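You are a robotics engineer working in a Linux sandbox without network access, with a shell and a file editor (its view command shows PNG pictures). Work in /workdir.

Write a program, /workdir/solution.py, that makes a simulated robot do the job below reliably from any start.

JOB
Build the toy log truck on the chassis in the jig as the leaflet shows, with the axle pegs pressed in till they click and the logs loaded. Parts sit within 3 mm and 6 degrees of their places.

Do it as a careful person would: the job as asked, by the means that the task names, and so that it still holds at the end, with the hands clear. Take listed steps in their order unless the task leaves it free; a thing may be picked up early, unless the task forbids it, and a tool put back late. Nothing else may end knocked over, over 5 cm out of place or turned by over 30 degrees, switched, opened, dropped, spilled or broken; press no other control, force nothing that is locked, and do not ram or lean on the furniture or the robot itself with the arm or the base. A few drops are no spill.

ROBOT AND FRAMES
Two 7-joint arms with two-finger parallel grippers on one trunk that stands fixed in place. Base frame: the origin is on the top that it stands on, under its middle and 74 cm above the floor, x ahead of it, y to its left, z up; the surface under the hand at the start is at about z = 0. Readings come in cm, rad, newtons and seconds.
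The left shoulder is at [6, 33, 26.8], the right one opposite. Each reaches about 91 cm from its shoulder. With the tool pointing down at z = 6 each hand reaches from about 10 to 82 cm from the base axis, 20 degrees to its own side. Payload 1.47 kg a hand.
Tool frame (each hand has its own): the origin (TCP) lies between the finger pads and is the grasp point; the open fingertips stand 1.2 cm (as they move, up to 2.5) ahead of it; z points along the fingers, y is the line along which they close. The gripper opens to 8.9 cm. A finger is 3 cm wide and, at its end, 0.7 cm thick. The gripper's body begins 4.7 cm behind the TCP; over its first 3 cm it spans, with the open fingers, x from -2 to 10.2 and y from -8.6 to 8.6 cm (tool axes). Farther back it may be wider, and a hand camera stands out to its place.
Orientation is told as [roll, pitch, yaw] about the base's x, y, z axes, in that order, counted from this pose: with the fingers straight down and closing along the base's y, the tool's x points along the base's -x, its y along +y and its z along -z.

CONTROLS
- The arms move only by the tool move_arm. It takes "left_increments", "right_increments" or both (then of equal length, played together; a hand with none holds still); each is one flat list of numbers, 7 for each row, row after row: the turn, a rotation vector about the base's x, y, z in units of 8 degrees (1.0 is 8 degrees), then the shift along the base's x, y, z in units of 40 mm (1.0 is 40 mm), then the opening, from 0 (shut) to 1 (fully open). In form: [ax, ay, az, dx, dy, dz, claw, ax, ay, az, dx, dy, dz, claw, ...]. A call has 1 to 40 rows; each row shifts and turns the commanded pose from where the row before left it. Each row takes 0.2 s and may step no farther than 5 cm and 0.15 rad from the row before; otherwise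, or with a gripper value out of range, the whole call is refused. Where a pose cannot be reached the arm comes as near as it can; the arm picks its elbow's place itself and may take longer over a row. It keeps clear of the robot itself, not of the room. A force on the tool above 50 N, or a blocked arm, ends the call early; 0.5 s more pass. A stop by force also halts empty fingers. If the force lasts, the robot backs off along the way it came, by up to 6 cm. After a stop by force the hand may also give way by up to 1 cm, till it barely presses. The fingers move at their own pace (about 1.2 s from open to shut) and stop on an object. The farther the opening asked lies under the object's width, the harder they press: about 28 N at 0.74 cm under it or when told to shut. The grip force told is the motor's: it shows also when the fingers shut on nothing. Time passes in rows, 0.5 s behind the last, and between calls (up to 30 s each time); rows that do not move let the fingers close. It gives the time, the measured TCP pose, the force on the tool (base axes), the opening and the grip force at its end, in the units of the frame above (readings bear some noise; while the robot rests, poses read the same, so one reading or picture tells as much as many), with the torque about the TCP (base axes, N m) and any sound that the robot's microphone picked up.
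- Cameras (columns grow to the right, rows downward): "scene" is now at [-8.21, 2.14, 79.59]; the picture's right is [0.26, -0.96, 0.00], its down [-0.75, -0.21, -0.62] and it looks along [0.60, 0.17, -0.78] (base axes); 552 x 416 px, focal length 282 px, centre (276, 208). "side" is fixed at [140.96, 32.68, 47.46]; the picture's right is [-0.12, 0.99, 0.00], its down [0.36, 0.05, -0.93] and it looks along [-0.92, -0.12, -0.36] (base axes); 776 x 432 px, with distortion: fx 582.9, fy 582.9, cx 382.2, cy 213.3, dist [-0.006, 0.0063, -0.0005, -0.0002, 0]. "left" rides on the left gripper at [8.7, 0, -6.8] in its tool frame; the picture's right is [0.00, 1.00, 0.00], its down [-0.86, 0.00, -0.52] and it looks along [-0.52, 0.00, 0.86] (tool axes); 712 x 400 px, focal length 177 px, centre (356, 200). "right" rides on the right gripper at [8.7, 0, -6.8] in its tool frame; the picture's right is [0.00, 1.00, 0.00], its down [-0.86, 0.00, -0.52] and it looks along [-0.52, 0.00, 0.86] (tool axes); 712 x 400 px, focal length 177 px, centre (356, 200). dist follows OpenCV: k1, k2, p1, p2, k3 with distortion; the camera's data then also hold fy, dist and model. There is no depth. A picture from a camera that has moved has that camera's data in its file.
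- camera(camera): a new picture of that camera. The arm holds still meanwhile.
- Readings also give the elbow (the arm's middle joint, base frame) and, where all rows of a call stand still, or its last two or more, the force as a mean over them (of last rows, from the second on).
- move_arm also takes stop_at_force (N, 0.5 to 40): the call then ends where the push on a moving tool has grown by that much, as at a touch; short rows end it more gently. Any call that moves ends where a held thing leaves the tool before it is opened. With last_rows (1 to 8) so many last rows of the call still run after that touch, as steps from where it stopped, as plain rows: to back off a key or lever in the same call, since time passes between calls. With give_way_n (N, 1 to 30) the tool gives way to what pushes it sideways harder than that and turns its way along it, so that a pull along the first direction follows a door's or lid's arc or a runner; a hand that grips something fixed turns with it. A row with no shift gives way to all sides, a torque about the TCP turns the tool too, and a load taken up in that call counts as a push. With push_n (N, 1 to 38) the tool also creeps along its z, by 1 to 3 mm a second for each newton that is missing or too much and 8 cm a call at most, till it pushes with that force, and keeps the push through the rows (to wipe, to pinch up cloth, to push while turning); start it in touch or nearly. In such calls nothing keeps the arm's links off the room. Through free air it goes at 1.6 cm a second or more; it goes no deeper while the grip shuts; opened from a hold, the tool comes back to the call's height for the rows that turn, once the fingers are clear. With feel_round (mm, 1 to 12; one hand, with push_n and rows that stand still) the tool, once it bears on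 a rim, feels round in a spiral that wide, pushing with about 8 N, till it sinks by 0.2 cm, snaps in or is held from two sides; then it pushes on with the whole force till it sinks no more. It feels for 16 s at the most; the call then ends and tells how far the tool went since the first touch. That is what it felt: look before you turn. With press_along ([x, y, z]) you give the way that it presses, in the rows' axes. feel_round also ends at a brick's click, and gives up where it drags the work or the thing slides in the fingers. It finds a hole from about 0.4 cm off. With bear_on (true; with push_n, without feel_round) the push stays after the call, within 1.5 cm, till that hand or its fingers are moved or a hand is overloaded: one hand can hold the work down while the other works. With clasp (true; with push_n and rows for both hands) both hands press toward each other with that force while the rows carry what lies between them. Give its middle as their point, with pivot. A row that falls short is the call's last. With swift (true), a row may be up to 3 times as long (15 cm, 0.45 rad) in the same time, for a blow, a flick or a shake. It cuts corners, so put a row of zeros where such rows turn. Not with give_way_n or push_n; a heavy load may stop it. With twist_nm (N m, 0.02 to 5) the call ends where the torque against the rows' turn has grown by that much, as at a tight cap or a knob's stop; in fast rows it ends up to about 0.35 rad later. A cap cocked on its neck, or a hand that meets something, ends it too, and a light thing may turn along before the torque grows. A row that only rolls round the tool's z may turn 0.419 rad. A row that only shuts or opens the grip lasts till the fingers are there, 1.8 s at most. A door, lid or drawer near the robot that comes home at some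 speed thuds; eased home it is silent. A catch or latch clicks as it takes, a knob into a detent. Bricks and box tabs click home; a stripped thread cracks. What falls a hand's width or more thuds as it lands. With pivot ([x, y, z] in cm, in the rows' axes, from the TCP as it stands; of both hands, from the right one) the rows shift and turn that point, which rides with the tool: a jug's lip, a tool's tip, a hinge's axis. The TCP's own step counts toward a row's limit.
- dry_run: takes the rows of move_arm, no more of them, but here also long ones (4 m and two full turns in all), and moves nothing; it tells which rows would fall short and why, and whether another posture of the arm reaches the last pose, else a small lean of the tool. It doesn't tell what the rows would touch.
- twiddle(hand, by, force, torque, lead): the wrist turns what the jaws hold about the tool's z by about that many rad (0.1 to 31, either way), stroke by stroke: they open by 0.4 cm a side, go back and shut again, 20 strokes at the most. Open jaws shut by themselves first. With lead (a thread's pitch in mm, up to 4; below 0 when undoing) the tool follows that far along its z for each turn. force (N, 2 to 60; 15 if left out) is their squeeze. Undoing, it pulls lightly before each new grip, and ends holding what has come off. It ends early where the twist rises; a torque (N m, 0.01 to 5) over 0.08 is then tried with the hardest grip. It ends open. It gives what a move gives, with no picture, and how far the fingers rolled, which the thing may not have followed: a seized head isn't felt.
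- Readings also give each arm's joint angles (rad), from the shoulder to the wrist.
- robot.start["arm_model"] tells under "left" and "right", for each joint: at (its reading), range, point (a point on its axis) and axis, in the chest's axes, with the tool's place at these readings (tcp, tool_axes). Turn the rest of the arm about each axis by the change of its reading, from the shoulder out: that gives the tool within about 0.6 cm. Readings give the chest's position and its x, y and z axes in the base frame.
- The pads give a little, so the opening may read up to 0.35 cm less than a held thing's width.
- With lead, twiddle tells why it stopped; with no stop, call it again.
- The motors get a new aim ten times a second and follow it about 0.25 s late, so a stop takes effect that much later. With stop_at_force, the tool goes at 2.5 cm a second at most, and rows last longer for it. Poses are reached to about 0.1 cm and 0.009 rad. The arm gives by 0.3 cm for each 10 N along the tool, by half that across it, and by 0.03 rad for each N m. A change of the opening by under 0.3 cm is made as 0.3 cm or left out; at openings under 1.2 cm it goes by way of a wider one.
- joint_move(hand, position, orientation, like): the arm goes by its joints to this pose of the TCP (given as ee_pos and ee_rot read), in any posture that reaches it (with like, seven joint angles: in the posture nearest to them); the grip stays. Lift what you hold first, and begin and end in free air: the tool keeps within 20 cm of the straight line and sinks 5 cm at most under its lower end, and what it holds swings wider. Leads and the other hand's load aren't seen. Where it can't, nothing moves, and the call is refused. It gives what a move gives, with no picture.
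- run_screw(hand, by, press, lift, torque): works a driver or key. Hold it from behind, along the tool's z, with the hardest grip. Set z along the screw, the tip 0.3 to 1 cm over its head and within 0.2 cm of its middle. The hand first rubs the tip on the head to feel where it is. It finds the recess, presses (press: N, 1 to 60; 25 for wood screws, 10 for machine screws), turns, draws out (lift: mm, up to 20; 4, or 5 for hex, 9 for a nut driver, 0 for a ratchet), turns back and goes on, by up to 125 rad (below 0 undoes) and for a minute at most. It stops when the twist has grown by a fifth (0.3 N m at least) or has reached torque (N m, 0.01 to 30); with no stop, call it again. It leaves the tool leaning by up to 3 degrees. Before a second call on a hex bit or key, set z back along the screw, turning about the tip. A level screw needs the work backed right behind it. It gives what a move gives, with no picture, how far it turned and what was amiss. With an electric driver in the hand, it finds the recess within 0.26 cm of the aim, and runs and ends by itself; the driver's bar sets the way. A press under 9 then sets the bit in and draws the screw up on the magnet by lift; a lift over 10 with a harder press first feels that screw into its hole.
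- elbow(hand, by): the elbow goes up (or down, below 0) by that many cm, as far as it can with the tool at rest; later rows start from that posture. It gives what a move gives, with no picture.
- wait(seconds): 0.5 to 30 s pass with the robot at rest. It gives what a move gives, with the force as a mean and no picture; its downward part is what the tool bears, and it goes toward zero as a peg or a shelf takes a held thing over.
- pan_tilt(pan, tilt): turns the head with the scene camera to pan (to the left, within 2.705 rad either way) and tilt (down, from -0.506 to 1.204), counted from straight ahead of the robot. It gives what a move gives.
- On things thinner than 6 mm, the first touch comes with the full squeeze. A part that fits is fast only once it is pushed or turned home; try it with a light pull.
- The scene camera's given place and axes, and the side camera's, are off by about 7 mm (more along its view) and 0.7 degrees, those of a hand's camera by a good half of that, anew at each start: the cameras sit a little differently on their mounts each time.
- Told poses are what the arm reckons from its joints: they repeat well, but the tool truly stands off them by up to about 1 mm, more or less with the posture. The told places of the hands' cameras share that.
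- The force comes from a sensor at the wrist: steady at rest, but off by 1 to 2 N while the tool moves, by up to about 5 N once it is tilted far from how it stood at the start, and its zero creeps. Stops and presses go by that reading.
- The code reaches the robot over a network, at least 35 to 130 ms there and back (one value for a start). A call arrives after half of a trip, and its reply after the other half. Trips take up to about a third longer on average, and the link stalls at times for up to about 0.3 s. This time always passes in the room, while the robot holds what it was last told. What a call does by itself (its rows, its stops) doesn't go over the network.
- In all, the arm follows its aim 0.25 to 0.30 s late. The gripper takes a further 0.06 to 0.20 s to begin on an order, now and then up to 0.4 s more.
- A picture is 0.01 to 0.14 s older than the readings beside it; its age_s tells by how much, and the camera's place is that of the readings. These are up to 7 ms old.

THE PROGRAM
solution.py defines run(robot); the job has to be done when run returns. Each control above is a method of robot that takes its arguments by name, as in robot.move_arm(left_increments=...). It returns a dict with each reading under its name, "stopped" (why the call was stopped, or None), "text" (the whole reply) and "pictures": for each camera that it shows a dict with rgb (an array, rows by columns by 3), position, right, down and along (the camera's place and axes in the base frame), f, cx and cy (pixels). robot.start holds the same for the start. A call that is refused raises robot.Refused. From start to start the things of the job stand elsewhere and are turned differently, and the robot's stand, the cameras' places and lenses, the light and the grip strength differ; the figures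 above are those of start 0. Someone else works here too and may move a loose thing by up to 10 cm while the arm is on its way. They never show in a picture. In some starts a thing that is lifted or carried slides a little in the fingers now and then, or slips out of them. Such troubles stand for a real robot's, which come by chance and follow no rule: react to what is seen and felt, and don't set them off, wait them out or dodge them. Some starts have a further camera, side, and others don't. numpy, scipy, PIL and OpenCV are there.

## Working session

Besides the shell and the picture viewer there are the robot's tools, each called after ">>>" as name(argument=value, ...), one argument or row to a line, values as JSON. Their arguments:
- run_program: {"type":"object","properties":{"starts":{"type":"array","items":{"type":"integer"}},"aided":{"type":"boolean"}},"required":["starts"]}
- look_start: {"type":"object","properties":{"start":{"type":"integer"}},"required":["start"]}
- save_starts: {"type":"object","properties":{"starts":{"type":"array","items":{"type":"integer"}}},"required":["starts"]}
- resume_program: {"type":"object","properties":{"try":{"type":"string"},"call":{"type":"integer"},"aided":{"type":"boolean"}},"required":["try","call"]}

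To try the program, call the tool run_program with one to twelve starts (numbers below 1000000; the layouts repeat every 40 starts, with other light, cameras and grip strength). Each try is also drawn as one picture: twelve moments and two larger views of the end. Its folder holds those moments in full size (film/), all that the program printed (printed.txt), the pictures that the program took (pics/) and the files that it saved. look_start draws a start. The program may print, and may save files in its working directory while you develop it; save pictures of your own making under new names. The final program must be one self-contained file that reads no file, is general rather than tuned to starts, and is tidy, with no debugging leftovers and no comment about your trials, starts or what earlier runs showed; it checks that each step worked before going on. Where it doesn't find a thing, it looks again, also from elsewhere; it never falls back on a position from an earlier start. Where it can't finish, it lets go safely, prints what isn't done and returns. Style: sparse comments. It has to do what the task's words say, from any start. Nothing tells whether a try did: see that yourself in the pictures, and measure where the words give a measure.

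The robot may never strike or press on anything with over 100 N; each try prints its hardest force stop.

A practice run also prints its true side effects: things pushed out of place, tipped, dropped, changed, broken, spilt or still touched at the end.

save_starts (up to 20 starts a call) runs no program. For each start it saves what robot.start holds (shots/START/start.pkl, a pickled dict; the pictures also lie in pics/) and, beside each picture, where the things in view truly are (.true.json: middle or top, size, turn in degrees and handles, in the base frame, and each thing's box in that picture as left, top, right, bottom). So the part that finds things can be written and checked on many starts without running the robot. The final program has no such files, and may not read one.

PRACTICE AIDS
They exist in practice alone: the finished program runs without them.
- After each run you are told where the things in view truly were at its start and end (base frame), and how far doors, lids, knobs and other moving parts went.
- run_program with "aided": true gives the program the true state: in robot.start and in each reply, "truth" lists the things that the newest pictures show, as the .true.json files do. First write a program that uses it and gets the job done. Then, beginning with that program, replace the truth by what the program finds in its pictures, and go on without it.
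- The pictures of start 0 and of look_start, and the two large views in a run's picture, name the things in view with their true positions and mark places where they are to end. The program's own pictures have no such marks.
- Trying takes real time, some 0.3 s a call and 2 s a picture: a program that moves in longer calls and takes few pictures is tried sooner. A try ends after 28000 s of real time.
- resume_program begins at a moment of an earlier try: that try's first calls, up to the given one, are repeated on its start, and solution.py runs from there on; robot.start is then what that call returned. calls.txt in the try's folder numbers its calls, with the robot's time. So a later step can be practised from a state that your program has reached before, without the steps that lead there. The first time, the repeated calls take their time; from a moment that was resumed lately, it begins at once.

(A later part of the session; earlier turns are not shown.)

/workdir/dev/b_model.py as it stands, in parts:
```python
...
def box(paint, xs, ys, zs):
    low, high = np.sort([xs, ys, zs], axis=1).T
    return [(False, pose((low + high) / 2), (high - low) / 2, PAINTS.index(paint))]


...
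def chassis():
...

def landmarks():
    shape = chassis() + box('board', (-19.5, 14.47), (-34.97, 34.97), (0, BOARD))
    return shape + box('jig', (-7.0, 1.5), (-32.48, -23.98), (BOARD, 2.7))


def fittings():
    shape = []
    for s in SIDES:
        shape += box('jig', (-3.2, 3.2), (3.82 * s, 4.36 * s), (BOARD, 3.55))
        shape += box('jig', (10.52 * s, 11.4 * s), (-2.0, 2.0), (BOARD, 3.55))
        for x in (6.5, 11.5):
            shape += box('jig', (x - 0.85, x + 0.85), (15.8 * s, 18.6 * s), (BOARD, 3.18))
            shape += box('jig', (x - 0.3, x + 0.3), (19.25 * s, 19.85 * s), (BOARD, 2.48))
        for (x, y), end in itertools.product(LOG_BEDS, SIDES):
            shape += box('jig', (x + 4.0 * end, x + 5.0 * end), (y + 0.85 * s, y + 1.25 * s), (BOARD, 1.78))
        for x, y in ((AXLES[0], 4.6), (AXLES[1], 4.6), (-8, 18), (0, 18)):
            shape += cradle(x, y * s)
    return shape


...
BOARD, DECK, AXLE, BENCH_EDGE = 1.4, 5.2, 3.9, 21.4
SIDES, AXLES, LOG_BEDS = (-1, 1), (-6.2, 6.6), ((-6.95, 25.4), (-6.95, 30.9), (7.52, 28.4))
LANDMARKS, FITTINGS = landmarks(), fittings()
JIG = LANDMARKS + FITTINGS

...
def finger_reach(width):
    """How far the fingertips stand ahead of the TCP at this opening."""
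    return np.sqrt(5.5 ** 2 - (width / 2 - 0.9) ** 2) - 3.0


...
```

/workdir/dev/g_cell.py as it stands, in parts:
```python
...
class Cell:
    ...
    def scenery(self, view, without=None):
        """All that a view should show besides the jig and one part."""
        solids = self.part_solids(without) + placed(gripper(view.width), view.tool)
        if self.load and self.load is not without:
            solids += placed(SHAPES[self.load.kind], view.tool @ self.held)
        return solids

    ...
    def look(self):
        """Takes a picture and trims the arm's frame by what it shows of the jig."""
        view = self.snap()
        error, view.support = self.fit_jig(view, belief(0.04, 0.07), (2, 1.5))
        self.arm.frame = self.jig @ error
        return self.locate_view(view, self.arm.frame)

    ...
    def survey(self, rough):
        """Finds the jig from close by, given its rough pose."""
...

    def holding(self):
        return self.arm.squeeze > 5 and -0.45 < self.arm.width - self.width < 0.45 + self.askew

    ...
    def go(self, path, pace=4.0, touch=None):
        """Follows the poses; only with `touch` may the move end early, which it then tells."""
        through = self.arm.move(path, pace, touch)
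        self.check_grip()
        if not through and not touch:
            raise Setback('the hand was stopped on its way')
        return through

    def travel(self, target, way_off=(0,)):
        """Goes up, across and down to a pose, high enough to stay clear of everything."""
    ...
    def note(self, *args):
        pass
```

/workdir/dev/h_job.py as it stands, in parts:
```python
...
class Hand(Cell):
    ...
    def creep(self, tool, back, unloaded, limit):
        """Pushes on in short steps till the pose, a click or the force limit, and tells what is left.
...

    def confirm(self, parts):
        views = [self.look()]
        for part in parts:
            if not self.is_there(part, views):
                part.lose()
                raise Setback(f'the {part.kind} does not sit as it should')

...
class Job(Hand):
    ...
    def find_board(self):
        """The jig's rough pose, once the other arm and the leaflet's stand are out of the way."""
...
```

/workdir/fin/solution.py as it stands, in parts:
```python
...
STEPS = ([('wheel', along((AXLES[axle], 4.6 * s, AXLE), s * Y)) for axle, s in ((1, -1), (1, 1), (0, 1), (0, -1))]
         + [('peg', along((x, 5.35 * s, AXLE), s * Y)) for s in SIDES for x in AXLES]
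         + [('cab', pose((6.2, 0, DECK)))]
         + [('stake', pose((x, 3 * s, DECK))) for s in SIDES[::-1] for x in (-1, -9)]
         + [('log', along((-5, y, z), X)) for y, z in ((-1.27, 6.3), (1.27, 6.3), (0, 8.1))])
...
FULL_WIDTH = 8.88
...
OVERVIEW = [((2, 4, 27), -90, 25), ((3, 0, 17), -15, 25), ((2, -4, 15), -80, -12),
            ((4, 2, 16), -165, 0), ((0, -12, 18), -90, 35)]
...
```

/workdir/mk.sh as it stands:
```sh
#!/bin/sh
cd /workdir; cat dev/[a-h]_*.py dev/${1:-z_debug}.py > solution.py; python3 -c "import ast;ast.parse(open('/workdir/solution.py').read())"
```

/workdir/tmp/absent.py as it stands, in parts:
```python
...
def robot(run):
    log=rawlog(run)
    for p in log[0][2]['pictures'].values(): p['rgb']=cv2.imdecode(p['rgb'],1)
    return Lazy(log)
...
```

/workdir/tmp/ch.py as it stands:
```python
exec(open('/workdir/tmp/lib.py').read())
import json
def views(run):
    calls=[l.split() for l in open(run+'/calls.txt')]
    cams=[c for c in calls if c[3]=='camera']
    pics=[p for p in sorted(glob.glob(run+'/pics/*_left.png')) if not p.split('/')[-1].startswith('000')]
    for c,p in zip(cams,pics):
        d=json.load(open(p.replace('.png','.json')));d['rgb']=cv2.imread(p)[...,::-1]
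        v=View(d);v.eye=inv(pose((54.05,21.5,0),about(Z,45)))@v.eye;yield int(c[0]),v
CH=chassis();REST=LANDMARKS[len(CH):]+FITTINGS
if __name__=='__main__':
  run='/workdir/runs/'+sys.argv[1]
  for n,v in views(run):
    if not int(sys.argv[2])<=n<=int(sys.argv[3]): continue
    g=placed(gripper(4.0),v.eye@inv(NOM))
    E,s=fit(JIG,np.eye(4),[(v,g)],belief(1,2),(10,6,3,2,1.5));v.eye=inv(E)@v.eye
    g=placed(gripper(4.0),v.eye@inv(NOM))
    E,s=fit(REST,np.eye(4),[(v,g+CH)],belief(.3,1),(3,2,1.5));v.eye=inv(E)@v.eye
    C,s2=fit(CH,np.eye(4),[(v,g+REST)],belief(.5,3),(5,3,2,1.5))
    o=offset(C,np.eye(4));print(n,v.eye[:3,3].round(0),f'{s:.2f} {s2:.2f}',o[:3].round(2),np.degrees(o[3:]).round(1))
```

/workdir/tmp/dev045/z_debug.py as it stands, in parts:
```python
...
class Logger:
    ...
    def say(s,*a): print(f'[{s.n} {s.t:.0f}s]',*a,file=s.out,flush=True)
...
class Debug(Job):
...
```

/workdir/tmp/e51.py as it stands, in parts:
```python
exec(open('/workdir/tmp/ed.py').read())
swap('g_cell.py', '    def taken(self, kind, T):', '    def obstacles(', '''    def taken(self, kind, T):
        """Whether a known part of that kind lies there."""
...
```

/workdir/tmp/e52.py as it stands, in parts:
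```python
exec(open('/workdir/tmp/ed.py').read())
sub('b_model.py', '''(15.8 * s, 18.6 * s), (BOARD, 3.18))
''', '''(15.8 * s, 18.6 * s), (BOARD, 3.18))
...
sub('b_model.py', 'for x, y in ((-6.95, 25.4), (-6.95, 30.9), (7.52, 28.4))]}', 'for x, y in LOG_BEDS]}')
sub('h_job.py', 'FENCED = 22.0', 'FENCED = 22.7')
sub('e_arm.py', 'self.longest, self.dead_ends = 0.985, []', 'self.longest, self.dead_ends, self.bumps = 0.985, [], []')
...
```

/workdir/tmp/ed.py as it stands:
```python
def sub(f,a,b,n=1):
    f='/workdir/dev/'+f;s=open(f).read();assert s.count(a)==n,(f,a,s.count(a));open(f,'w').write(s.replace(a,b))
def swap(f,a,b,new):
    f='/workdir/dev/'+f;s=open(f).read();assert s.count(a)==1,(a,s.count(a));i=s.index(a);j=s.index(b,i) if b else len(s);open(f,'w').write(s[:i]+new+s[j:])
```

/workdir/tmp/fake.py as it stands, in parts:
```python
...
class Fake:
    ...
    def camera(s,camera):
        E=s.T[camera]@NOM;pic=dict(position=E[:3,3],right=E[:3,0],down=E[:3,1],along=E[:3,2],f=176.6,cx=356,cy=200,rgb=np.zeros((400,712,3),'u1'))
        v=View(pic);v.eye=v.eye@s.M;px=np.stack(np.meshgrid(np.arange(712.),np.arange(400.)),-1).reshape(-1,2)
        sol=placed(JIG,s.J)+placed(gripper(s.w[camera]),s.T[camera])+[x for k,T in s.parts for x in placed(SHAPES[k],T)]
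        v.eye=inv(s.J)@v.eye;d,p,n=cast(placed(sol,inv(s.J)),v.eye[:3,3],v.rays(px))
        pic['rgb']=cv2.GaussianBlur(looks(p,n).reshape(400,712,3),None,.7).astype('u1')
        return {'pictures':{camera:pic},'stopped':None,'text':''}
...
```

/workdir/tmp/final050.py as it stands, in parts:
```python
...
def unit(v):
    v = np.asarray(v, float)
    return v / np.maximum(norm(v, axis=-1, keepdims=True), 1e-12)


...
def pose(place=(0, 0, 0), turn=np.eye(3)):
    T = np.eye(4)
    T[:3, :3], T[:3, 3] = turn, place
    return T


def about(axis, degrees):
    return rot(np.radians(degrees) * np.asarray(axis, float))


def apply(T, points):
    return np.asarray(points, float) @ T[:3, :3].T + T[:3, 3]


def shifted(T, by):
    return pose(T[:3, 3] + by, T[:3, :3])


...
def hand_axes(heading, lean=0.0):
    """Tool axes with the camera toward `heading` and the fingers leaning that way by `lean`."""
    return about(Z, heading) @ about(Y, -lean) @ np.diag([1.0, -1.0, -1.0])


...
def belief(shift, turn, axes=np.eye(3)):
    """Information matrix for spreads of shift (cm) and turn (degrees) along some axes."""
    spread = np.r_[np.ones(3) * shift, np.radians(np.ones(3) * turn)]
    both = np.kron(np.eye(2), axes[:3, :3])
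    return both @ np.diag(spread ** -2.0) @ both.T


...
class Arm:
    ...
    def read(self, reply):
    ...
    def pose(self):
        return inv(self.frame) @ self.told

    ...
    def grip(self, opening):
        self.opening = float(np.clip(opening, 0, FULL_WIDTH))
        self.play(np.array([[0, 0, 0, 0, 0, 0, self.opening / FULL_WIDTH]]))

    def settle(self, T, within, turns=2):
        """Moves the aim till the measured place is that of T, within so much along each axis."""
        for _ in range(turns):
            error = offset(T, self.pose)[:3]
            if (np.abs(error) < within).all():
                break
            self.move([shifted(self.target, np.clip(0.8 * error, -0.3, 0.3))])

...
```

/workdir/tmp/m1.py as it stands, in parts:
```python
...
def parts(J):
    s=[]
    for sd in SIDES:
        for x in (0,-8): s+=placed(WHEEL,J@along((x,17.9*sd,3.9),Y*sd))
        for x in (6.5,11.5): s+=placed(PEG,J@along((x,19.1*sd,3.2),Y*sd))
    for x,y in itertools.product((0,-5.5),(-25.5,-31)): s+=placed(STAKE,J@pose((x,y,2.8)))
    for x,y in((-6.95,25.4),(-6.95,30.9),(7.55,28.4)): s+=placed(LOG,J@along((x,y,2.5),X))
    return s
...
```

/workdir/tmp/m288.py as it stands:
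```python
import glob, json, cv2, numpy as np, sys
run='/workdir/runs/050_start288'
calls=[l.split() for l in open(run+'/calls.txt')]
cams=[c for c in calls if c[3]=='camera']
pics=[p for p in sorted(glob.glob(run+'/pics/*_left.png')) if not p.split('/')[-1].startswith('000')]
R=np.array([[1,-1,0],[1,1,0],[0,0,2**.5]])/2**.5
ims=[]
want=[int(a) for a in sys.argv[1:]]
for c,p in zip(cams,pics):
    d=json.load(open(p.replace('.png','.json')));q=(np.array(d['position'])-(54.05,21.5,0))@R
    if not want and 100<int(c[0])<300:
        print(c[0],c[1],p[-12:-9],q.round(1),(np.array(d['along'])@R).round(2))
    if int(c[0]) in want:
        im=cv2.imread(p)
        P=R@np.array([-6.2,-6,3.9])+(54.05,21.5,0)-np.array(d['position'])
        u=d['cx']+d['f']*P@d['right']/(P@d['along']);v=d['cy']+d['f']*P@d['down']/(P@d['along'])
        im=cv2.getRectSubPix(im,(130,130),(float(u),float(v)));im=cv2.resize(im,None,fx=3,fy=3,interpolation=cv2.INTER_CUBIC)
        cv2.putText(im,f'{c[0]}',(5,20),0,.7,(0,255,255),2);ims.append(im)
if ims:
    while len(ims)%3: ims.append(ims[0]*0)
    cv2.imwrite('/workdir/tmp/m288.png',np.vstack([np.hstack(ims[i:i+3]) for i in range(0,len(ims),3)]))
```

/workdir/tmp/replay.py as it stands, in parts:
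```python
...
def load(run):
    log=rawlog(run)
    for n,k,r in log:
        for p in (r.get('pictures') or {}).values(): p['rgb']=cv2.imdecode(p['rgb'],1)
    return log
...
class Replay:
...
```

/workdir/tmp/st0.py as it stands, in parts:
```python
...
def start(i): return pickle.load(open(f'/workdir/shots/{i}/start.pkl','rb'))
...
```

```bash
cd /workdir && python3 tmp/m288.py 81 86 93 100 106 109 117 155 173; sed -n 78,120p runs/050_start288/calls.txt | tr '\n' '|'; grep -n -A22 "TAKE wheel" runs/051_start288/notes.txt | cut -c1-170 | sed -n 1,48p; sed -n 1,40p dev/f_plan.py
```

```text
78 123.9 s camera|79 126.8 s move_arm|80 127.9 s move_arm|81 128.0 s camera|82 130.5 s move_arm|83 131.9 s move_arm|84 135.3 s move_arm|85 136.4 s move_arm|86 136.5 s camera|87 137.9 s move_arm|88 138.7 s move_arm|89 140.2 s move_arm|90 141.2 s move_arm|91 142.1 s move_arm|92 143.5 s move_arm|93 143.6 s camera|94 144.6 s move_arm|95 145.4 s move_arm|96 146.7 s move_arm|97 147.5 s move_arm|98 148.3 s move_arm|99 149.8 s move_arm|100 149.9 s camera|101 151.3 s move_arm|102 152.7 s move_arm|103 153.6 s move_arm|104 154.4 s move_arm|105 155.8 s move_arm|106 155.9 s camera|107 158.1 s move_arm|108 159.2 s move_arm|109 159.3 s camera|110 160.2 s move_arm|111 161.0 s move_arm|112 161.9 s move_arm|113 163.3 s move_arm|114 164.2 s move_arm|115 165.2 s move_arm|116 166.5 s move_arm|117 166.6 s camera|118 169.8 s move_arm|119 170.8 s move_arm|120 170.9 s camera|22:[29 60s] TAKE wheel [  0.  -18.    3.9] px -1.20 depth 0.75 head -90 lean 0 roll -0 st 0.91 bend 1.01 tw 23 cost 2.6 w 4.98 room 1.6
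23-[32 66s] pick <0.15 -0.12 0.05 t90 y0> wheel [-0.05  0.05 -0.02] [-0. -0.  0.] 0.99 jig [ 0.01 -0.01  0.05] 0.92
24-[37 76s] held <0.07 -0.04 -0.02 t91 y-176> wheel [-0.  0.  0.] [-1.1 -0.   0.2] 0.87 jig [0.02 0.   0.07] 0.90
25-[39 78s] creep wheel [ 0.04 -0.07  0.26] [-0.   0.   0.3] 4.20 F [-0.9  0.9  4.5] w 4.96
26-[39 78s] insert wheel [ 0.03 -0.1  -0.04] [-0.   0.   0.3] -0.04 F [-0.9  0.9  4.5] w 4.96
27-[43 82s] done <0.10 0.05 -0.06 t90 y-180> wheel [-0.06 -0.14  0.06] [-0.6  0.   1.6] 0.79 jig [ 0.02 -0.01  0.02] 0.96
28:[43 82s] TAKE wheel [ 0.  18.   3.9] px 1.20 depth 0.75 head -90 lean 0 roll 0 st 0.42 bend 0.51 tw 49 cost 2.8 w 4.98 room 1.6
29-[46 87s] pick <-0.01 -0.08 -0.06 t90 y0> wheel [-0.05  0.   -0.  ] [ 0.  -0.   0.2] 0.99 jig [-0.05 -0.01 -0.07] 0.98
30-[52 96s] held <0.05 -0.09 -0.02 t90 y-179> wheel [0.   0.   0.04] [-0.5 -0.   0. ] 1.00 jig [ 0.01 -0.02  0.05] 0.89
31-[54 99s] creep wheel [ 0.02 -0.06  0.25] [0.1 0.  0.1] 2.70 F [-0.8  0.6  2.9] w 4.96
32-[55 100s] creep wheel [ 0.03 -0.06  0.24] [-0.   0.1  0.1] 4.89 F [-1.6  1.3  5.1] w 4.96
33-[55 100s] insert wheel [ 0.03 -0.04 -0.06] [-0.   0.1  0.1] -0.06 F [-1.6  1.3  5.1] w 4.96
34-[59 104s] done <0.08 -0.07 -0.01 t90 y-180> wheel [-0.06 -0.02 -0.02] [ 0.4 -0.   0.1] 0.99 jig [-0.03  0.01  0.02] 0.93
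35:[59 104s] TAKE wheel [-8.  18.   3.9] px 1.20 depth 0.75 head -90 lean 0 roll 0 st 0.33 bend 0.50 tw 38 cost 2.6 w 4.98 room 1.6
36-[62 108s] pick <0.09 -0.09 -0.06 t90 y0> wheel [-0.07 -0.01 -0.01] [-0.2 -0.   0. ] 0.99 jig [-0.03 -0.   -0.07] 0.91
37-[68 118s] held <0.10 -0.10 0.00 t91 y-3> wheel [-0.01 -0.01 -0.02] [-1.  -0.  -0.2] 1.00 jig [ 0.02 -0.03 -0.02] 0.84
38-[71 122s] creep wheel [ 0.01 -0.    0.26] [-0.1 -0.3 -0.2] 0.70 F [ 0.1 -0.1  0.2] w 4.96
39-[72 122s] creep wheel [ 0.02 -0.02  0.25] [-0.2 -0.3 -0.2] 3.10 F [-0.1  0.8  2.6] w 4.96
40-[72 122s] insert wheel [ 0.02 -0.01 -0.05] [-0.2 -0.3 -0.2] -0.05 F [-0.1  0.8  2.6] w 4.96
41-[76 126s] done <0.08 -0.09 -0.02 t90 y0> wheel [-0.05  0.03 -0.01] [ 0.2 -0.  -0.1] 1.00 jig [ 0.07 -0.02 -0.05] 0.89
42:[76 126s] TAKE wheel [ -8.  -18.    3.9] px -1.20 depth 0.75 head -90 lean 0 roll -0 st 0.87 bend 0.94 tw 16 cost 2.5 w 4.98 room 1.6
43-[79 130s] pick <0.10 -0.14 0.04 t90 y0> wheel [-0.06  0.05 -0.01] [-0. -0. -0.] 0.99 jig [ 0.04 -0.04  0.03] 0.92
44-[84 138s] held <0.16 -0.01 -0.02 t90 y0> wheel [-0.02  0.    0.03] [-0.9 -0.  -0.2] 0.63 jig [ 0.06 -0.    0.01] 0.90
45-[86 142s] creep wheel [ 0.06 -0.07  0.32] [0.2 0.2 0.1] 0.70 F [-0.1  0.1  0.5] w 4.96
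46-[87 142s] creep wheel [ 0.06 -0.07  0.31] [0.2 0.2 0.1] 2.80 F [-0.1  0.7  2.6] w 4.96
47-[88 143s] creep wheel [ 0.04 -0.08  0.3 ] [0.2 0.1 0.1] 6.00 F [0.4 0.9 5.8] w 4.96
48-[88 143s] insert wheel [ 0.04 -0.1   0.01] [0.2 0.1 0.1] 0.00 F [0.4 0.9 5.8] w 4.96
49-[92 147s] done <0.07 0.04 -0.11 t90 y0> wheel [-0.02 -0.09  0.11] [-0.5 -0.  -1.9] 0.84 jig [ 0.05  0.02 -0.  ] 0.96
50-[92 147s] TAKE peg [  6.5  -19.     3.21] px -1.20 depth 1.15 head -90 lean 15 roll 0 st 0.88 bend 0.72 tw 36 cost 2.2 w 1.46 room 1.6
51-[95 151s] pick <0.16 -0.06 0.05 t90 y-179> peg [-0.04  0.   -0.04] [ 0.9 -0.  -0.1] 0.99 jig [0.03 0.01 0.02] 0.87
52-[100 160s] held <0.09 -0.21 0.08 t90 y-178> peg [-0.01 -0.02 -0.02] [ 1.3  0.  -0.1] 0.99 jig [ 0.04 -0.07  0.04] 0.92
53-[103 165s] creep peg [-0.03 -0.44 -0.  ] [-0.3 -0.1  0.1] -2.12 F [-0.2  1.9 -0.6] w 1.43
54-[104 165s] creep peg [-0.02 -0.42 -0.01] [-0.1  0.3  0.1] 0.78 F [-0.6 -1.  -0.2] w 1.43
55-[105 166s] creep peg [ 0.   -0.19 -0.03] [-0.2  0.3  0. ] 3.04 F [-1.7 -3.3 -0.1] w 1.43
56-[106 167s] creep peg [-0.02 -0.06  0.05] [-0.2  0.3  0. ] 2.97 F [-0.9 -3.2 -0.6] w 1.43
57-[107 168s] creep peg [-0.03 -0.03  0.01] [-0.3  0.3  0.1] 4.32 F [-1.1 -4.5 -0.1] w 1.43
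58-[107 168s] insert peg [-0.04 -0.04  0.13] [-0.3  0.3  0.1] 0.03 F [-1.1 -4.5 -0.1] w 1.43
59-[111 171s] done <0.09 -0.10 -0.04 t91 y-2> wheel [ 0.03 -0.02  0.03] [-0.7 -0.  -0.5] 1.00 jig [ 0.04  0.09 -0.05] 0.96
60-[111 171s] done <0.13 -0.20 0.12 t87 y-191> peg [ 0.01 -0.12 -0.  ] [-0.9  0.   0.5] 0.99 jig [ 0.04  0.09 -0.05] 0.96
61-[114 178s] creep - [ 0.02 -0.2   0.07] [0.1 0.2 0.1] 0.99 F [-0.1 -1.4 -0.1] w 0.0
62-[115 179s] creep - [-0.1  -0.17  0.03] [-0.1  0.1  0. ] 4.46 F [-0.2 -4.9  0. ] w 0.0
63-[116 180s] creep - [-0.07 -0.16  0.08] [-0.4  0.1 -0. ] 7.00 F [-0.2 -7.4  0. ] w 0.0
64-[117 181s] creep - [-0.01 -0.07  0.03] [-0.4  0.2 -0.1] 7.71 F [-0.6 -8.1 -0.1] w 0.0


# ---------------------------------------------------------------- planning

# Where a part may be pinched: point, closing direction, width, and how little that is liked.
PINCHES = {'wheel': [((0, 0, 0), Y, 4.98, 0), ((1.7, 0, 0), Z, 1.4, 7)],
           'peg': [((0, 0, 0.45), Y, 1.46, 0), ((0, 0, -1.7), Y, 0.67, 5), ((0, 0, -1.15), Z, 4.5, 7)],
           'stake': [((0, 0, 3.1), Y, 1.18, 0), ((0, 0, 2.0), Y, 1.18, 1), ((0, 0, 0.8), Y, 1.18, 4),
                     ((0, 0, 1.6), Z, 5.4, 7)],
           'log': [((0, 0, s), Y, 2.18, abs(s) + 0.5 * s * s * (abs(s) > 2)) for s in (0, -1.5, 1.5, -3.2, 3.2)],
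           'cab': [((-1.3, 0, 3.2), Y, 5.0, 0), ((-1.8, 0, 4.4), Y, 5.0, 0.5), ((1.5, 0, 1.5), Y, 5.0, 1.5),
                   ((-1.8, 0, 4.3), X, 4.2, 0.7), ((0, 0, 1.4), X, 7.8, 3),
                   ((-3.0, 0, 4.6), Y, 5.0, 3), ((-0.6, 0, 4.6), Y, 5.0, 2), ((2.9, 0, 1.7), Y, 5.0, 4),
                   ((-1.8, 1.5, 4.7), X, 4.2, 2.5), ((-1.8, -1.5, 4.7), X, 4.2, 2.5)]}
ROOM_TO_TAKE, ROOM_TO_TURN, ROOM_TO_LEAVE, LEAST_ROOM = 1.6, 3.8, 0.8, 0.6


def surface(solids, spacing):
    points = []
    for round_, T, size, _ in solids:
        def spread(half):
            return np.linspace(-half, half, int(2 * half / spacing) + 2)
        if round_:
            turns = np.linspace(0, 2 * np.pi, int(7 * size[:2].max() / spacing) + 6, endpoint=False)
            own = [(r * np.cos(a), r * np.sin(a), z) for z in spread(size[2]) for a in turns
                   for r in [np.interp(z, (-size[2], size[2]), size[:2])]]
        else:
            own = np.array(list(itertools.product(*map(spread, size))))
            own = own[(np.abs(own) > size - 1e-6).any(1)]
        points.append(apply(T, own))
    return np.vstack(points)


@functools.lru_cache(None)
def hand_points(width):
    """Groups of points on the hand, fingertips first, each with the room that it needs."""
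    shape = gripper(width)
    tips = [s for s in shape if s[2][0] < 1.6]
    return [(surface(tips, 0.45), 0.08), (surface([s for s in shape if s[2][0] > 1.6], 1.1), 0.4),
            (surface(WRIST, 1.8), 1.0)]
```

View /workdir/tmp/m288.png

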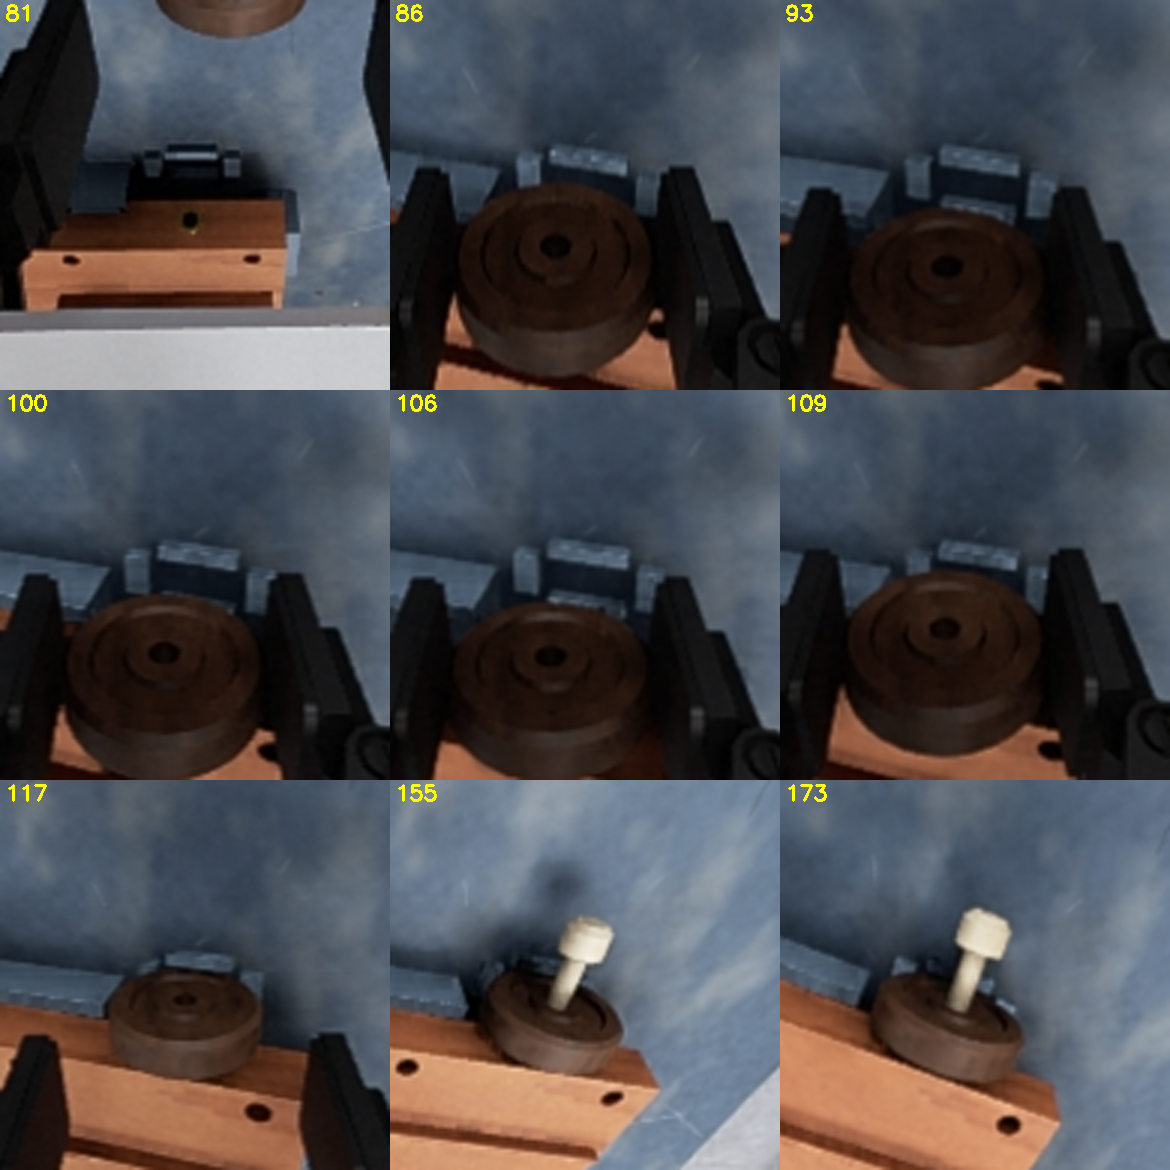

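```bash
cd /workdir; cat tmp/replay.py; tail -22 dev/z_work.py; cat tmp/ed.py; ls shots | tr '\n' ' '
```

```text
exec(open('/workdir/tmp/lib.py').read())
def rawlog(run):
    f=open((glob.glob(f'/workdir/runs/{run}/log.pkl')+glob.glob(f'/workdir/runs/{run}*/log.pkl'))[0],'rb');log=[]
    while True:
        try: e=pickle.load(f)
        except Exception: return log
        log+=e if isinstance(e,list) else [e]
def load(run):
    log=rawlog(run)
    for n,k,r in log:
        for p in (r.get('pictures') or {}).values(): p['rgb']=cv2.imdecode(p['rgb'],1)
    return log
class End(Exception): pass
class Replay:
    class Refused(Exception): pass
    def __init__(s,log): s.log=log;s.start=log[0][2];s.i=0
    def __getattr__(s,name):
        def call(**k):
            s.i+=1
            if s.i>=len(s.log) or s.log[s.i][0]!=name: raise End(f'{s.i} {name}')
            if 'refused' in s.log[s.i][2]: raise s.Refused(s.log[s.i][2]['refused'])
            return s.log[s.i][2]
        return call
def survey_views(log,hand='left'):
    "calibrated cell and a view for each picture of that hand, by call number"
    c=Cell(Replay(log));c.jig=rough_jig([View(log[0][2]['pictures'][n]) for n in('scene','left','right')])[1]
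    vs={};w=8.87;c.arm.camera=NOM
    for i,(n,k,r) in enumerate(log):
        w=r.get(hand+'_width',w)
        if n=='camera' and hand in r['pictures']: v=View(r['pictures'][hand]);v.width=w;vs[i]=v
    first=list(vs.values())[:5]
    c.jig=c.jig@c.fit_jig(c.locate_view(first[0],c.jig),belief(2,3),(14,8,4,2))[0]
    c.calibrate(first)
    for v in vs.values():
        e,v.support=c.fit_jig(c.locate_view(v,c.jig),belief(.04,.07),(2,1.5));c.locate_view(v,c.jig@e)
    return c,vs
def crop(v,p,r=3.0,s=None,marks=()):
    px,d=v.project(np.array(p,float));h=int(r*v.f[0]/d);s=s or 200/h
    M=np.array([[s,0,200-s*px[0]],[0,s,200-s*px[1]]])
    im=cv2.warpAffine(v.rgb[...,::-1],M,(400,400),flags=cv2.INTER_CUBIC).clip(0,255);im=(255*(im/255)**.7).astype('u1')
    for m in marks:
        for q in v.project(np.array(m,float))[0]: cv2.circle(im,tuple(((M@[*q,1])*16).astype(int)),12,(0,255,0),-1,cv2.LINE_AA,4)
    return im
    job=Debug(r);arm=job.arm
    job.jig=arm.frame=pose(JIGAT,about(Z,45));arm.read(r.start)
    for p,(k,T) in zip([p for p in job.parts if p.kind=='wheel'],STEPS): p.pose=T
    goal=min([g for k,g in STEPS if k=='peg'],key=lambda g:norm((g-arm.pose)[:3,3]));out=goal[:3,2]
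    peg=[p for p in job.parts if p.kind=='peg'][2];job.load=peg;job.width=1.46;arm.opening=.56
    job.held=inv(arm.pose)@shifted(goal,(1.3+LEFT)*out+.12*Z);arm.aim=arm.frame@shifted(arm.pose,-.2*out)
    def tell(tag):
        s=f'{tag} {arm.pose[:3,3]} F{arm.force.round(1)}'
        for t in r.truth or []:
            c=apply(inv(job.jig),t['centre']) if 'centre' in t else None
            if c is not None and norm((c-goal[:3,3])[:2])<5 and ('peg' in t['name'] or 'wheel' in t['name']): s+=f" | {t['name'][-5:]} {c[1:]} t{t['tilt']}"
        print(s)
    go=job.go
    def go2(*a,**k):
        x=go(*a,**k)
        if 0: tell('')
        return x
    job.go=go2
    try:
        job.work_in(shifted(arm.pose,-LEFT*out),out,np.zeros(3));tell('let go')
        job.press(peg,goal);tell('pressed')
    except Setback as e: print(e)
def sub(f,a,b,n=1):
    f='/workdir/dev/'+f;s=open(f).read();assert s.count(a)==n,(f,a,s.count(a));open(f,'w').write(s.replace(a,b))
def swap(f,a,b,new):
    f='/workdir/dev/'+f;s=open(f).read();assert s.count(a)==1,(a,s.count(a));i=s.index(a);j=s.index(b,i) if b else len(s);open(f,'w').write(s[:i]+new+s[j:])
0 1 10 104 11 12 13 130 14 144 15 16 17 170 18 184 19 2 20 21 22 23 24 25 26 27 28 29 3 30 31 32 33 34 35 36 37 38 39 4 5 50 6 64 7 8 9 90 90010 90024 90050 90064 90090 90104 90130 90144 90170 90184 90210 90224 90250 90264 90290 90304 90344 90384 90424 90464 
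```

>>> save_starts(
  starts=[288],
)

```text
shots/288: start.pkl, pics/000_scene.true.json, pics/000_right.true.json, pics/000_left.true.json, pics/000_side.true.json
```

```bash
cd /workdir && export OMP_NUM_THREADS=1 OPENBLAS_NUM_THREADS=1; cp -r dev tmp/dev050 && cat > tmp/e53.py <<'E'
exec(open('/workdir/tmp/ed.py').read())
swap('b_model.py','def landmarks():','def fittings():','')
sub('b_model.py','''LANDMARKS, FITTINGS = landmarks(), fittings()
''','''CHASSIS, FITTINGS = chassis(), fittings()
BASE = box('board', (-19.5, 14.47), (-34.97, 34.97), (0, BOARD)) + box('jig', (-7.0, 1.5), (-32.48, -23.98), (BOARD, 2.7))
LANDMARKS = CHASSIS + BASE
''')
sub('g_cell.py','''    def holding(self):''','''    def chassis_slope(self, views):
        """The level way down the deck if the chassis has come up out of its nest, else None."""
        scenes = [(view, BASE + FITTINGS + self.scenery(view)) for view in views]
        T, support = fit(CHASSIS, np.eye(4), scenes, belief(0.5, 3), (5, 3, 2, 1.5))
        corners = apply(T, [(10.5 * x, 3.8 * y, DECK) for x in SIDES for y in SIDES])
        self.note('chassis', None, T, np.eye(4), corners[:, 2].max() - DECK, None)
        if support > 0.5 and np.ptp(corners[:, 2]) > 0.3 and corners[:, 2].max() > DECK + 0.35:
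            return unit(T[:3, 2] * (1, 1, 0))

    def holding(self):''')
sub('h_job.py','''    def confirm(self, parts):''','''    def seat_chassis(self, downhill):
        """Eases the chassis off the block that it rides on, and presses it back into its nest."""
        arm = self.arm
        tool = pose((0.2, 0, DECK - 0.9 + finger_reach(7.6)), hand_axes(0))
        arm.opening = FULL_WIDTH
        self.travel(shifted(tool, 3 * Z))
        self.look()
        if self.go([tool], touch=8):
            arm.settle(tool, 0.06)
            unloaded = arm.force
            arm.grip(6.7)
            self.go([shifted(arm.target, 0.25 * downhill)], 0.1, touch=3)
            self.creep(shifted(tool, -0.65 * Z), Z, unloaded, 6)
            arm.grip(FULL_WIDTH)
        self.go([shifted(arm.pose, 5 * Z)])
        self.jolted = True

    def confirm(self, parts):''')
E
python3 tmp/e53.py && cat > tmp/cal288.py <<'E'
exec(open('/workdir/tmp/replay.py').read())
log=load('051_start288');j=Job(Replay(log));j.survey(j.find_board());print(j.jig,j.arm.camera,j.white)
pickle.dump((j.jig,j.arm.camera,j.white,j.parts[-1].pose),open('/workdir/tmp/cal288.pkl','wb'))
E
python3 tmp/cal288.py; sed -n 1,52p dev/z_debug.py > tmp/dbg_head.py; tail -3 tmp/dbg_head.py | cut -c1-100; grep -n "def run" dev/z_debug.py; sed -n 50,54p dev/z_work.py | cut -c1-200
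```

```text
[[ 0.709 -0.705  0.002 53.966]
 [ 0.705  0.709 -0.002 21.534]
 [-0.001  0.003  1.     0.017]
 [ 0.     0.     0.     1.   ]] [[-0.001 -0.857 -0.515  9.181]
 [ 1.    -0.005  0.007  0.073]
 [-0.008 -0.515  0.857 -7.466]
 [ 0.     0.     0.     1.   ]] 264.18796
    try:
        job=Debug(r)
        job.stand.note=lambda tag,p,T,ref,v,view:r.say(tag,T[:3,3],np.degrees(rotvec(T)),f'{v:.2f}')
48:def run(robot):
    r=Logger(robot);r.start=dict(robot.start)
    if not r.start.get('pictures') or 'right' not in r.start['pictures']:
        r.start['pictures']={n:robot.camera(camera=n)['pictures'][n] for n in ('scene','left','right')}
    job=Debug(r);arm=job.arm
    job.jig=arm.frame=pose(JIGAT,about(Z,45));arm.read(r.start)
```

```bash
cd /workdir && export OMP_NUM_THREADS=1 OPENBLAS_NUM_THREADS=1; python3 - <<'E'
import pickle
J,C,w,_=pickle.load(open('tmp/cal288.pkl','rb'))
head=''.join(open('dev/z_debug.py').readlines()[:47])
open('tmp/res_head.py','w').write(head+f'''
def resumed(robot):
    r=Logger(robot);r.start=dict(robot.start)
    r.start['pictures']={{n:robot.camera(camera=n)['pictures'][n] for n in ('scene','left','right')}}
    job=Debug(r);arm=job.arm
    job.jig=arm.frame=np.array({J.tolist()});arm.camera=np.array({C.tolist()});job.white={float(w)};arm.read(r.start);job.surveyed=True
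    arm.opening=min(arm.width,FULL_WIDTH)
    for p,i in zip(job.parts,(3,0,2,1)): p.pose,p.step=STEPS[i][1],i
    job.parts[-1].pose=pose((-14.3,-26.9,1.4),about(Z,-61))
    return r,job
''')
E
(cat tmp/res_head.py; cat <<'E'
def run(robot):
    r,job=resumed(robot);arm=job.arm
    go=job.go
    def go2(*a,**k):
        x=go(*a,**k);r.say('go',arm.pose[:3,3],arm.force.round(1),arm.width);return x
    job.go=go2
    try:
        d=job.chassis_slope([job.look()]);print(d)
        job.seat_chassis(d)
        for place,heading,lean in OVERVIEW[:3]:
            job.travel(pose(place,hand_axes(heading,lean)));print(job.chassis_slope([job.look()]))
    except Exception: print(traceback.format_exc()[-400:])
E
) > dev/z_res.py; ./mk.sh z_res
```

```text
(no output)
```

>>> resume_program(
  try="050_start288",
  call=116,
  aided=true,
)

```text
start 288: the program ran to its end; ended at 204 s after 24 calls; force stops 0; side effects: none; picture: runs/056_start288/film.png
truly, at the start (base frame, cm): log truck cab middle [63.0, -7.6, 4.3], turned 74.0 degrees; walnut truck wheel middle [66.8, 8.8, 3.9], turned 45.0 degrees; walnut truck wheel middle [41.3, 34.2, 3.9], turned 45.0 degrees; walnut truck wheel middle [61.1, 3.1, 3.9], turned 45.0 degrees; walnut truck wheel middle [35.7, 28.6, 3.9], turned 45.0 degrees; red stake middle [72.1, 3.5, 4.3], turned 135.0 degrees; red stake middle [68.2, -0.4, 4.3], turned 135.0 degrees; red stake middle [76.0, -0.4, 4.3], turned 135.0 degrees; red stake middle [72.1, -4.3, 4.3], turned 135.0 degrees; oak toy log middle [31.2, 34.6, 2.5], turned 135.0 degrees; oak toy log middle [27.3, 38.5, 2.5], turned 135.0 degrees; oak toy log middle [39.3, 47.0, 2.5], turned 135.0 degrees; headed axle peg middle [74.9, 17.0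, 3.2], turned -136.0 degrees; headed axle peg middle [49.6, 42.3, 3.2], turned -135.0 degrees; headed axle peg middle [71.3, 13.5, 3.2], turned -136.0 degrees; headed axle peg middle [46.1, 38.8, 3.2], turned -135.0 degrees
truly, at the end (base frame, cm): log truck cab middle [63.0, -7.6, 4.3], turned 74.0 degrees; walnut truck wheel middle [62.1, 23.0, 3.9], turned -136.0 degrees; walnut truck wheel middle [55.6, 29.5, 3.9], turned -135.0 degrees; walnut truck wheel middle [52.9, 13.9, 3.9], turned 45.0 degrees; walnut truck wheel middle [46.5, 20.5, 3.9], turned 41.0 degrees; red stake middle [72.1, 3.5, 4.3], turned 135.0 degrees; red stake middle [68.2, -0.4, 4.3], turned 135.0 degrees; red stake middle [76.0, -0.4, 4.3], turned 135.0 degrees; red stake middle [72.1, -4.3, 4.3], turned 135.0 degrees; oak toy log middle [31.2, 34.6, 2.5], turned 135.0 degrees; oak toy log middle [27.3, 38.5, 2.5], turned 135.0 degrees; oak toy log middle [39.3, 47.0, 2.5], turned 135.0 degrees; headed axle peg middle [74.8, 17.0, 3.2], turned -135.0 degrees; headed axle peg middle [49.6, 42.4, 3.2], turned -134.0 degrees; headed axle peg middle [71.3, 13.5, 3.2], turned -135.0 degrees; headed axle peg middle [46.1, 38.8, 3.2], turned -134.0 degrees
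[0.02 1.   0.  ]
[-0.02  1.    0.  ]
[-0.01  1.    0.  ]
[0.04 1.   0.  ]
```

```bash
cd /workdir && cat $(ls -d runs/* | tail -1)/notes.txt | cut -c1-170
```

```text
[1 0s] chassis - [-0.02 -0.23  0.36] [-4.2  0.1 -0.7] 0.63 F [ 0.2 -0.1 -0.2] w 5.77
[2 172s] go [ 0.25 -0.07 11.85] [ 0.1 -0.4  0.2] 8.87
[3 173s] go [ 0.28 -0.08  9.  ] [-0.2 -0.2  0.4] 8.87
[5 175s] go [ 0.3  -0.04  5.97] [ 0.4 -0.3  0.6] 8.87
[8 179s] go [0.22 0.05 6.02] [ 0.1 -1.1  0.3] 7.69
[8 179s] creep - [0.02 0.05 0.7 ] [ 0.2  0.2 -0.2] -0.10 F [ 0.1 -1.1  0.3] w 7.69
[9 180s] go [0.22 0.04 6.01] [-1.1  0.9  4.3] 7.69
[9 180s] creep - [0.02 0.04 0.69] [ 0.3  0.2 -0.2] 3.90 F [-1.1  0.9  4.3] w 7.69
[10 181s] go [0.23 0.04 6.  ] [-2.4  3.1  8.7] 7.69
[10 181s] creep - [0.03 0.04 0.68] [ 0.3  0.1 -0.3] 8.29 F [-2.4  3.1  8.7] w 7.69
[11 182s] go [0.23 0.04 6.  ] [-1.2  0.1  7.2] 7.69
[11 182s] creep - [0.03 0.04 0.68] [ 0.1  0.1 -0.3] 6.80 F [-1.2  0.1  7.2] w 7.69
[13 185s] go [ 0.2   0.07 10.92] [ 0.1 -0.3  0.1] 8.87
[14 191s] go [ 1.98  3.9  26.86] [-0.4 -0.7  0.8] 8.87
[15 191s] chassis - [-0.   -0.12  0.31] [-2.1 -0.1 -0.6] 0.46 F [-0.4 -0.7  0.8] w 8.87
[16 196s] go [ 2.92 -0.06 26.89] [0.1 0.2 0.1] 8.87
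[17 198s] go [ 2.85  0.   17.04] [ 0.2 -0.2  0.1] 8.87
[18 198s] chassis - [ 0.02 -0.26  0.39] [-3.6 -0.  -0.5] 0.63 F [ 0.2 -0.2  0.1] w 8.87
[19 202s] go [ 1.82 -4.08 17.09] [0.2 0.1 0.3] 8.87
[20 204s] go [ 1.86 -4.04 15.02] [0.3 0.3 0.1] 8.87
[21 204s] chassis - [ 0.03 -0.34  0.34] [-4.1  0.2 -0.4] 0.63 F [0.3 0.3 0.1] w 8.87
```

```bash
cd /workdir && (cat tmp/res_head.py; cat <<'E'
def run(robot):
    r,job=resumed(robot);arm=job.arm
    go=job.go
    def go2(*a,**k):
        x=go(*a,**k);r.say('go',arm.pose[:3,3],arm.force.round(1),arm.width,x);return x
    job.go=go2
    try:
        d=job.chassis_slope([job.look()])
        tool = pose((0.2, 0, DECK - 1.0 + finger_reach(FULL_WIDTH)), hand_axes(0))
        arm.opening = FULL_WIDTH
        for limit in (3,6,10):
            job.travel(shifted(tool,3*Z));job.go([tool],touch=8)
            job.go([shifted(tool,0.4*Y)]);un=arm.force
            for _ in range(10):
                job.go([shifted(arm.target,.12*Y)])
                if (un-arm.force)[1]>limit: break
            job.go([tool],.3);job.go([shifted(tool,5*Z)])
            job.travel(pose((2,-4,15),hand_axes(-80,-12)));d=job.chassis_slope([job.look()]);print(limit,d)
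            if d is None: break
    except Exception: print(traceback.format_exc()[-400:])
E
) > dev/z_res.py; ./mk.sh z_res
```

```text
(no output)
```

>>> resume_program(
  try="050_start288",
  call=116,
  aided=true,
)

```text
start 288: the program ran to its end; ended at 186 s after 16 calls; force stops 0; side effects: none; picture: runs/057_start288/film.png
truly, at the start (base frame, cm): log truck cab middle [63.0, -7.6, 4.3], turned 74.0 degrees; walnut truck wheel middle [66.8, 8.8, 3.9], turned 45.0 degrees; walnut truck wheel middle [41.3, 34.2, 3.9], turned 45.0 degrees; walnut truck wheel middle [61.1, 3.1, 3.9], turned 45.0 degrees; walnut truck wheel middle [35.7, 28.6, 3.9], turned 45.0 degrees; red stake middle [72.1, 3.5, 4.3], turned 135.0 degrees; red stake middle [68.2, -0.4, 4.3], turned 135.0 degrees; red stake middle [76.0, -0.4, 4.3], turned 135.0 degrees; red stake middle [72.1, -4.3, 4.3], turned 135.0 degrees; oak toy log middle [31.2, 34.6, 2.5], turned 135.0 degrees; oak toy log middle [27.3, 38.5, 2.5], turned 135.0 degrees; oak toy log middle [39.3, 47.0, 2.5], turned 135.0 degrees; headed axle peg middle [74.9, 17.0, 3.2], turned -136.0 degrees; headed axle peg middle [49.6, 42.3, 3.2], turned -135.0 degrees; headed axle peg middle [71.3, 13.5, 3.2], turned -136.0 degrees; headed axle peg middle [46.1, 38.8, 3.2], turned -135.0 degrees
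truly, at the end (base frame, cm): log truck cab middle [63.0, -7.6, 4.3], turned 74.0 degrees; walnut truck wheel middle [62.1, 23.0, 3.9], turned -136.0 degrees; walnut truck wheel middle [55.6, 29.5, 3.9], turned -135.0 degrees; walnut truck wheel middle [52.9, 13.9, 3.9], turned 45.0 degrees; walnut truck wheel middle [46.5, 20.5, 3.9], turned 45.0 degrees; red stake middle [72.1, 3.5, 4.3], turned 135.0 degrees; red stake middle [68.2, -0.4, 4.3], turned 135.0 degrees; red stake middle [76.0, -0.4, 4.3], turned 135.0 degrees; red stake middle [72.1, -4.3, 4.3], turned 135.0 degrees; oak toy log middle [31.2, 34.6, 2.5], turned 135.0 degrees; oak toy log middle [27.3, 38.5, 2.5], turned 135.0 degrees; oak toy log middle [39.3, 47.0, 2.5], turned 135.0 degrees; headed axle peg middle [74.8, 17.0, 3.2], turned -135.0 degrees; headed axle peg middle [49.6, 42.4, 3.2], turned -134.0 degrees; headed axle peg middle [71.3, 13.5, 3.2], turned -135.0 degrees; headed axle peg middle [46.1, 38.8, 3.2], turned -134.0 degrees
3 None
```

```bash
cd /workdir && cat $(ls -d runs/* | tail -1)/notes.txt | cut -c1-170
```

```text
[1 0s] chassis - [-0.02 -0.22  0.36] [-4.2  0.1 -0.7] 0.63 F [ 0.2 -0.1 -0.2] w 5.77
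[2 172s] go [ 0.29 -0.09 11.77] [-0.1 -0.3  0.4] 8.87 True
[3 173s] go [ 0.27 -0.02  8.43] [-0.2 -0.1  0.4] 8.87 True
[4 175s] go [ 0.33 -0.02  5.47] [ 0.1 -0.4  0.4] 8.87 True
[5 176s] go [0.3  0.38 5.47] [-0.1 -0.7  0.1] 8.87 True
[6 177s] go [0.34 0.48 5.47] [ 0.1 -0.3  0.1] 8.87 True
[7 177s] go [0.28 0.53 5.47] [ 0.1 -0.8  0. ] 8.87 True
[8 179s] go [0.29 0.68 5.37] [ 0.3 -3.  -0.9] 8.87 True
[9 180s] go [0.28 0.69 5.39] [ 0.7 -4.2 -0.9] 8.87 True
[10 181s] go [ 0.24 -0.06  5.42] [-0.2 -0.2  0.4] 8.87 True
[11 182s] go [ 0.29 -0.02 10.44] [ 0.1 -0.4  0.2] 8.87 True
[12 186s] go [ 2.07 -4.04 15.  ] [-0.1  0.1 -0. ] 8.87 True
[13 186s] chassis - [0.02 0.01 0.04] [ 0.4  0.  -0.1] 0.08 F [-0.1  0.1 -0. ] w 8.87
```

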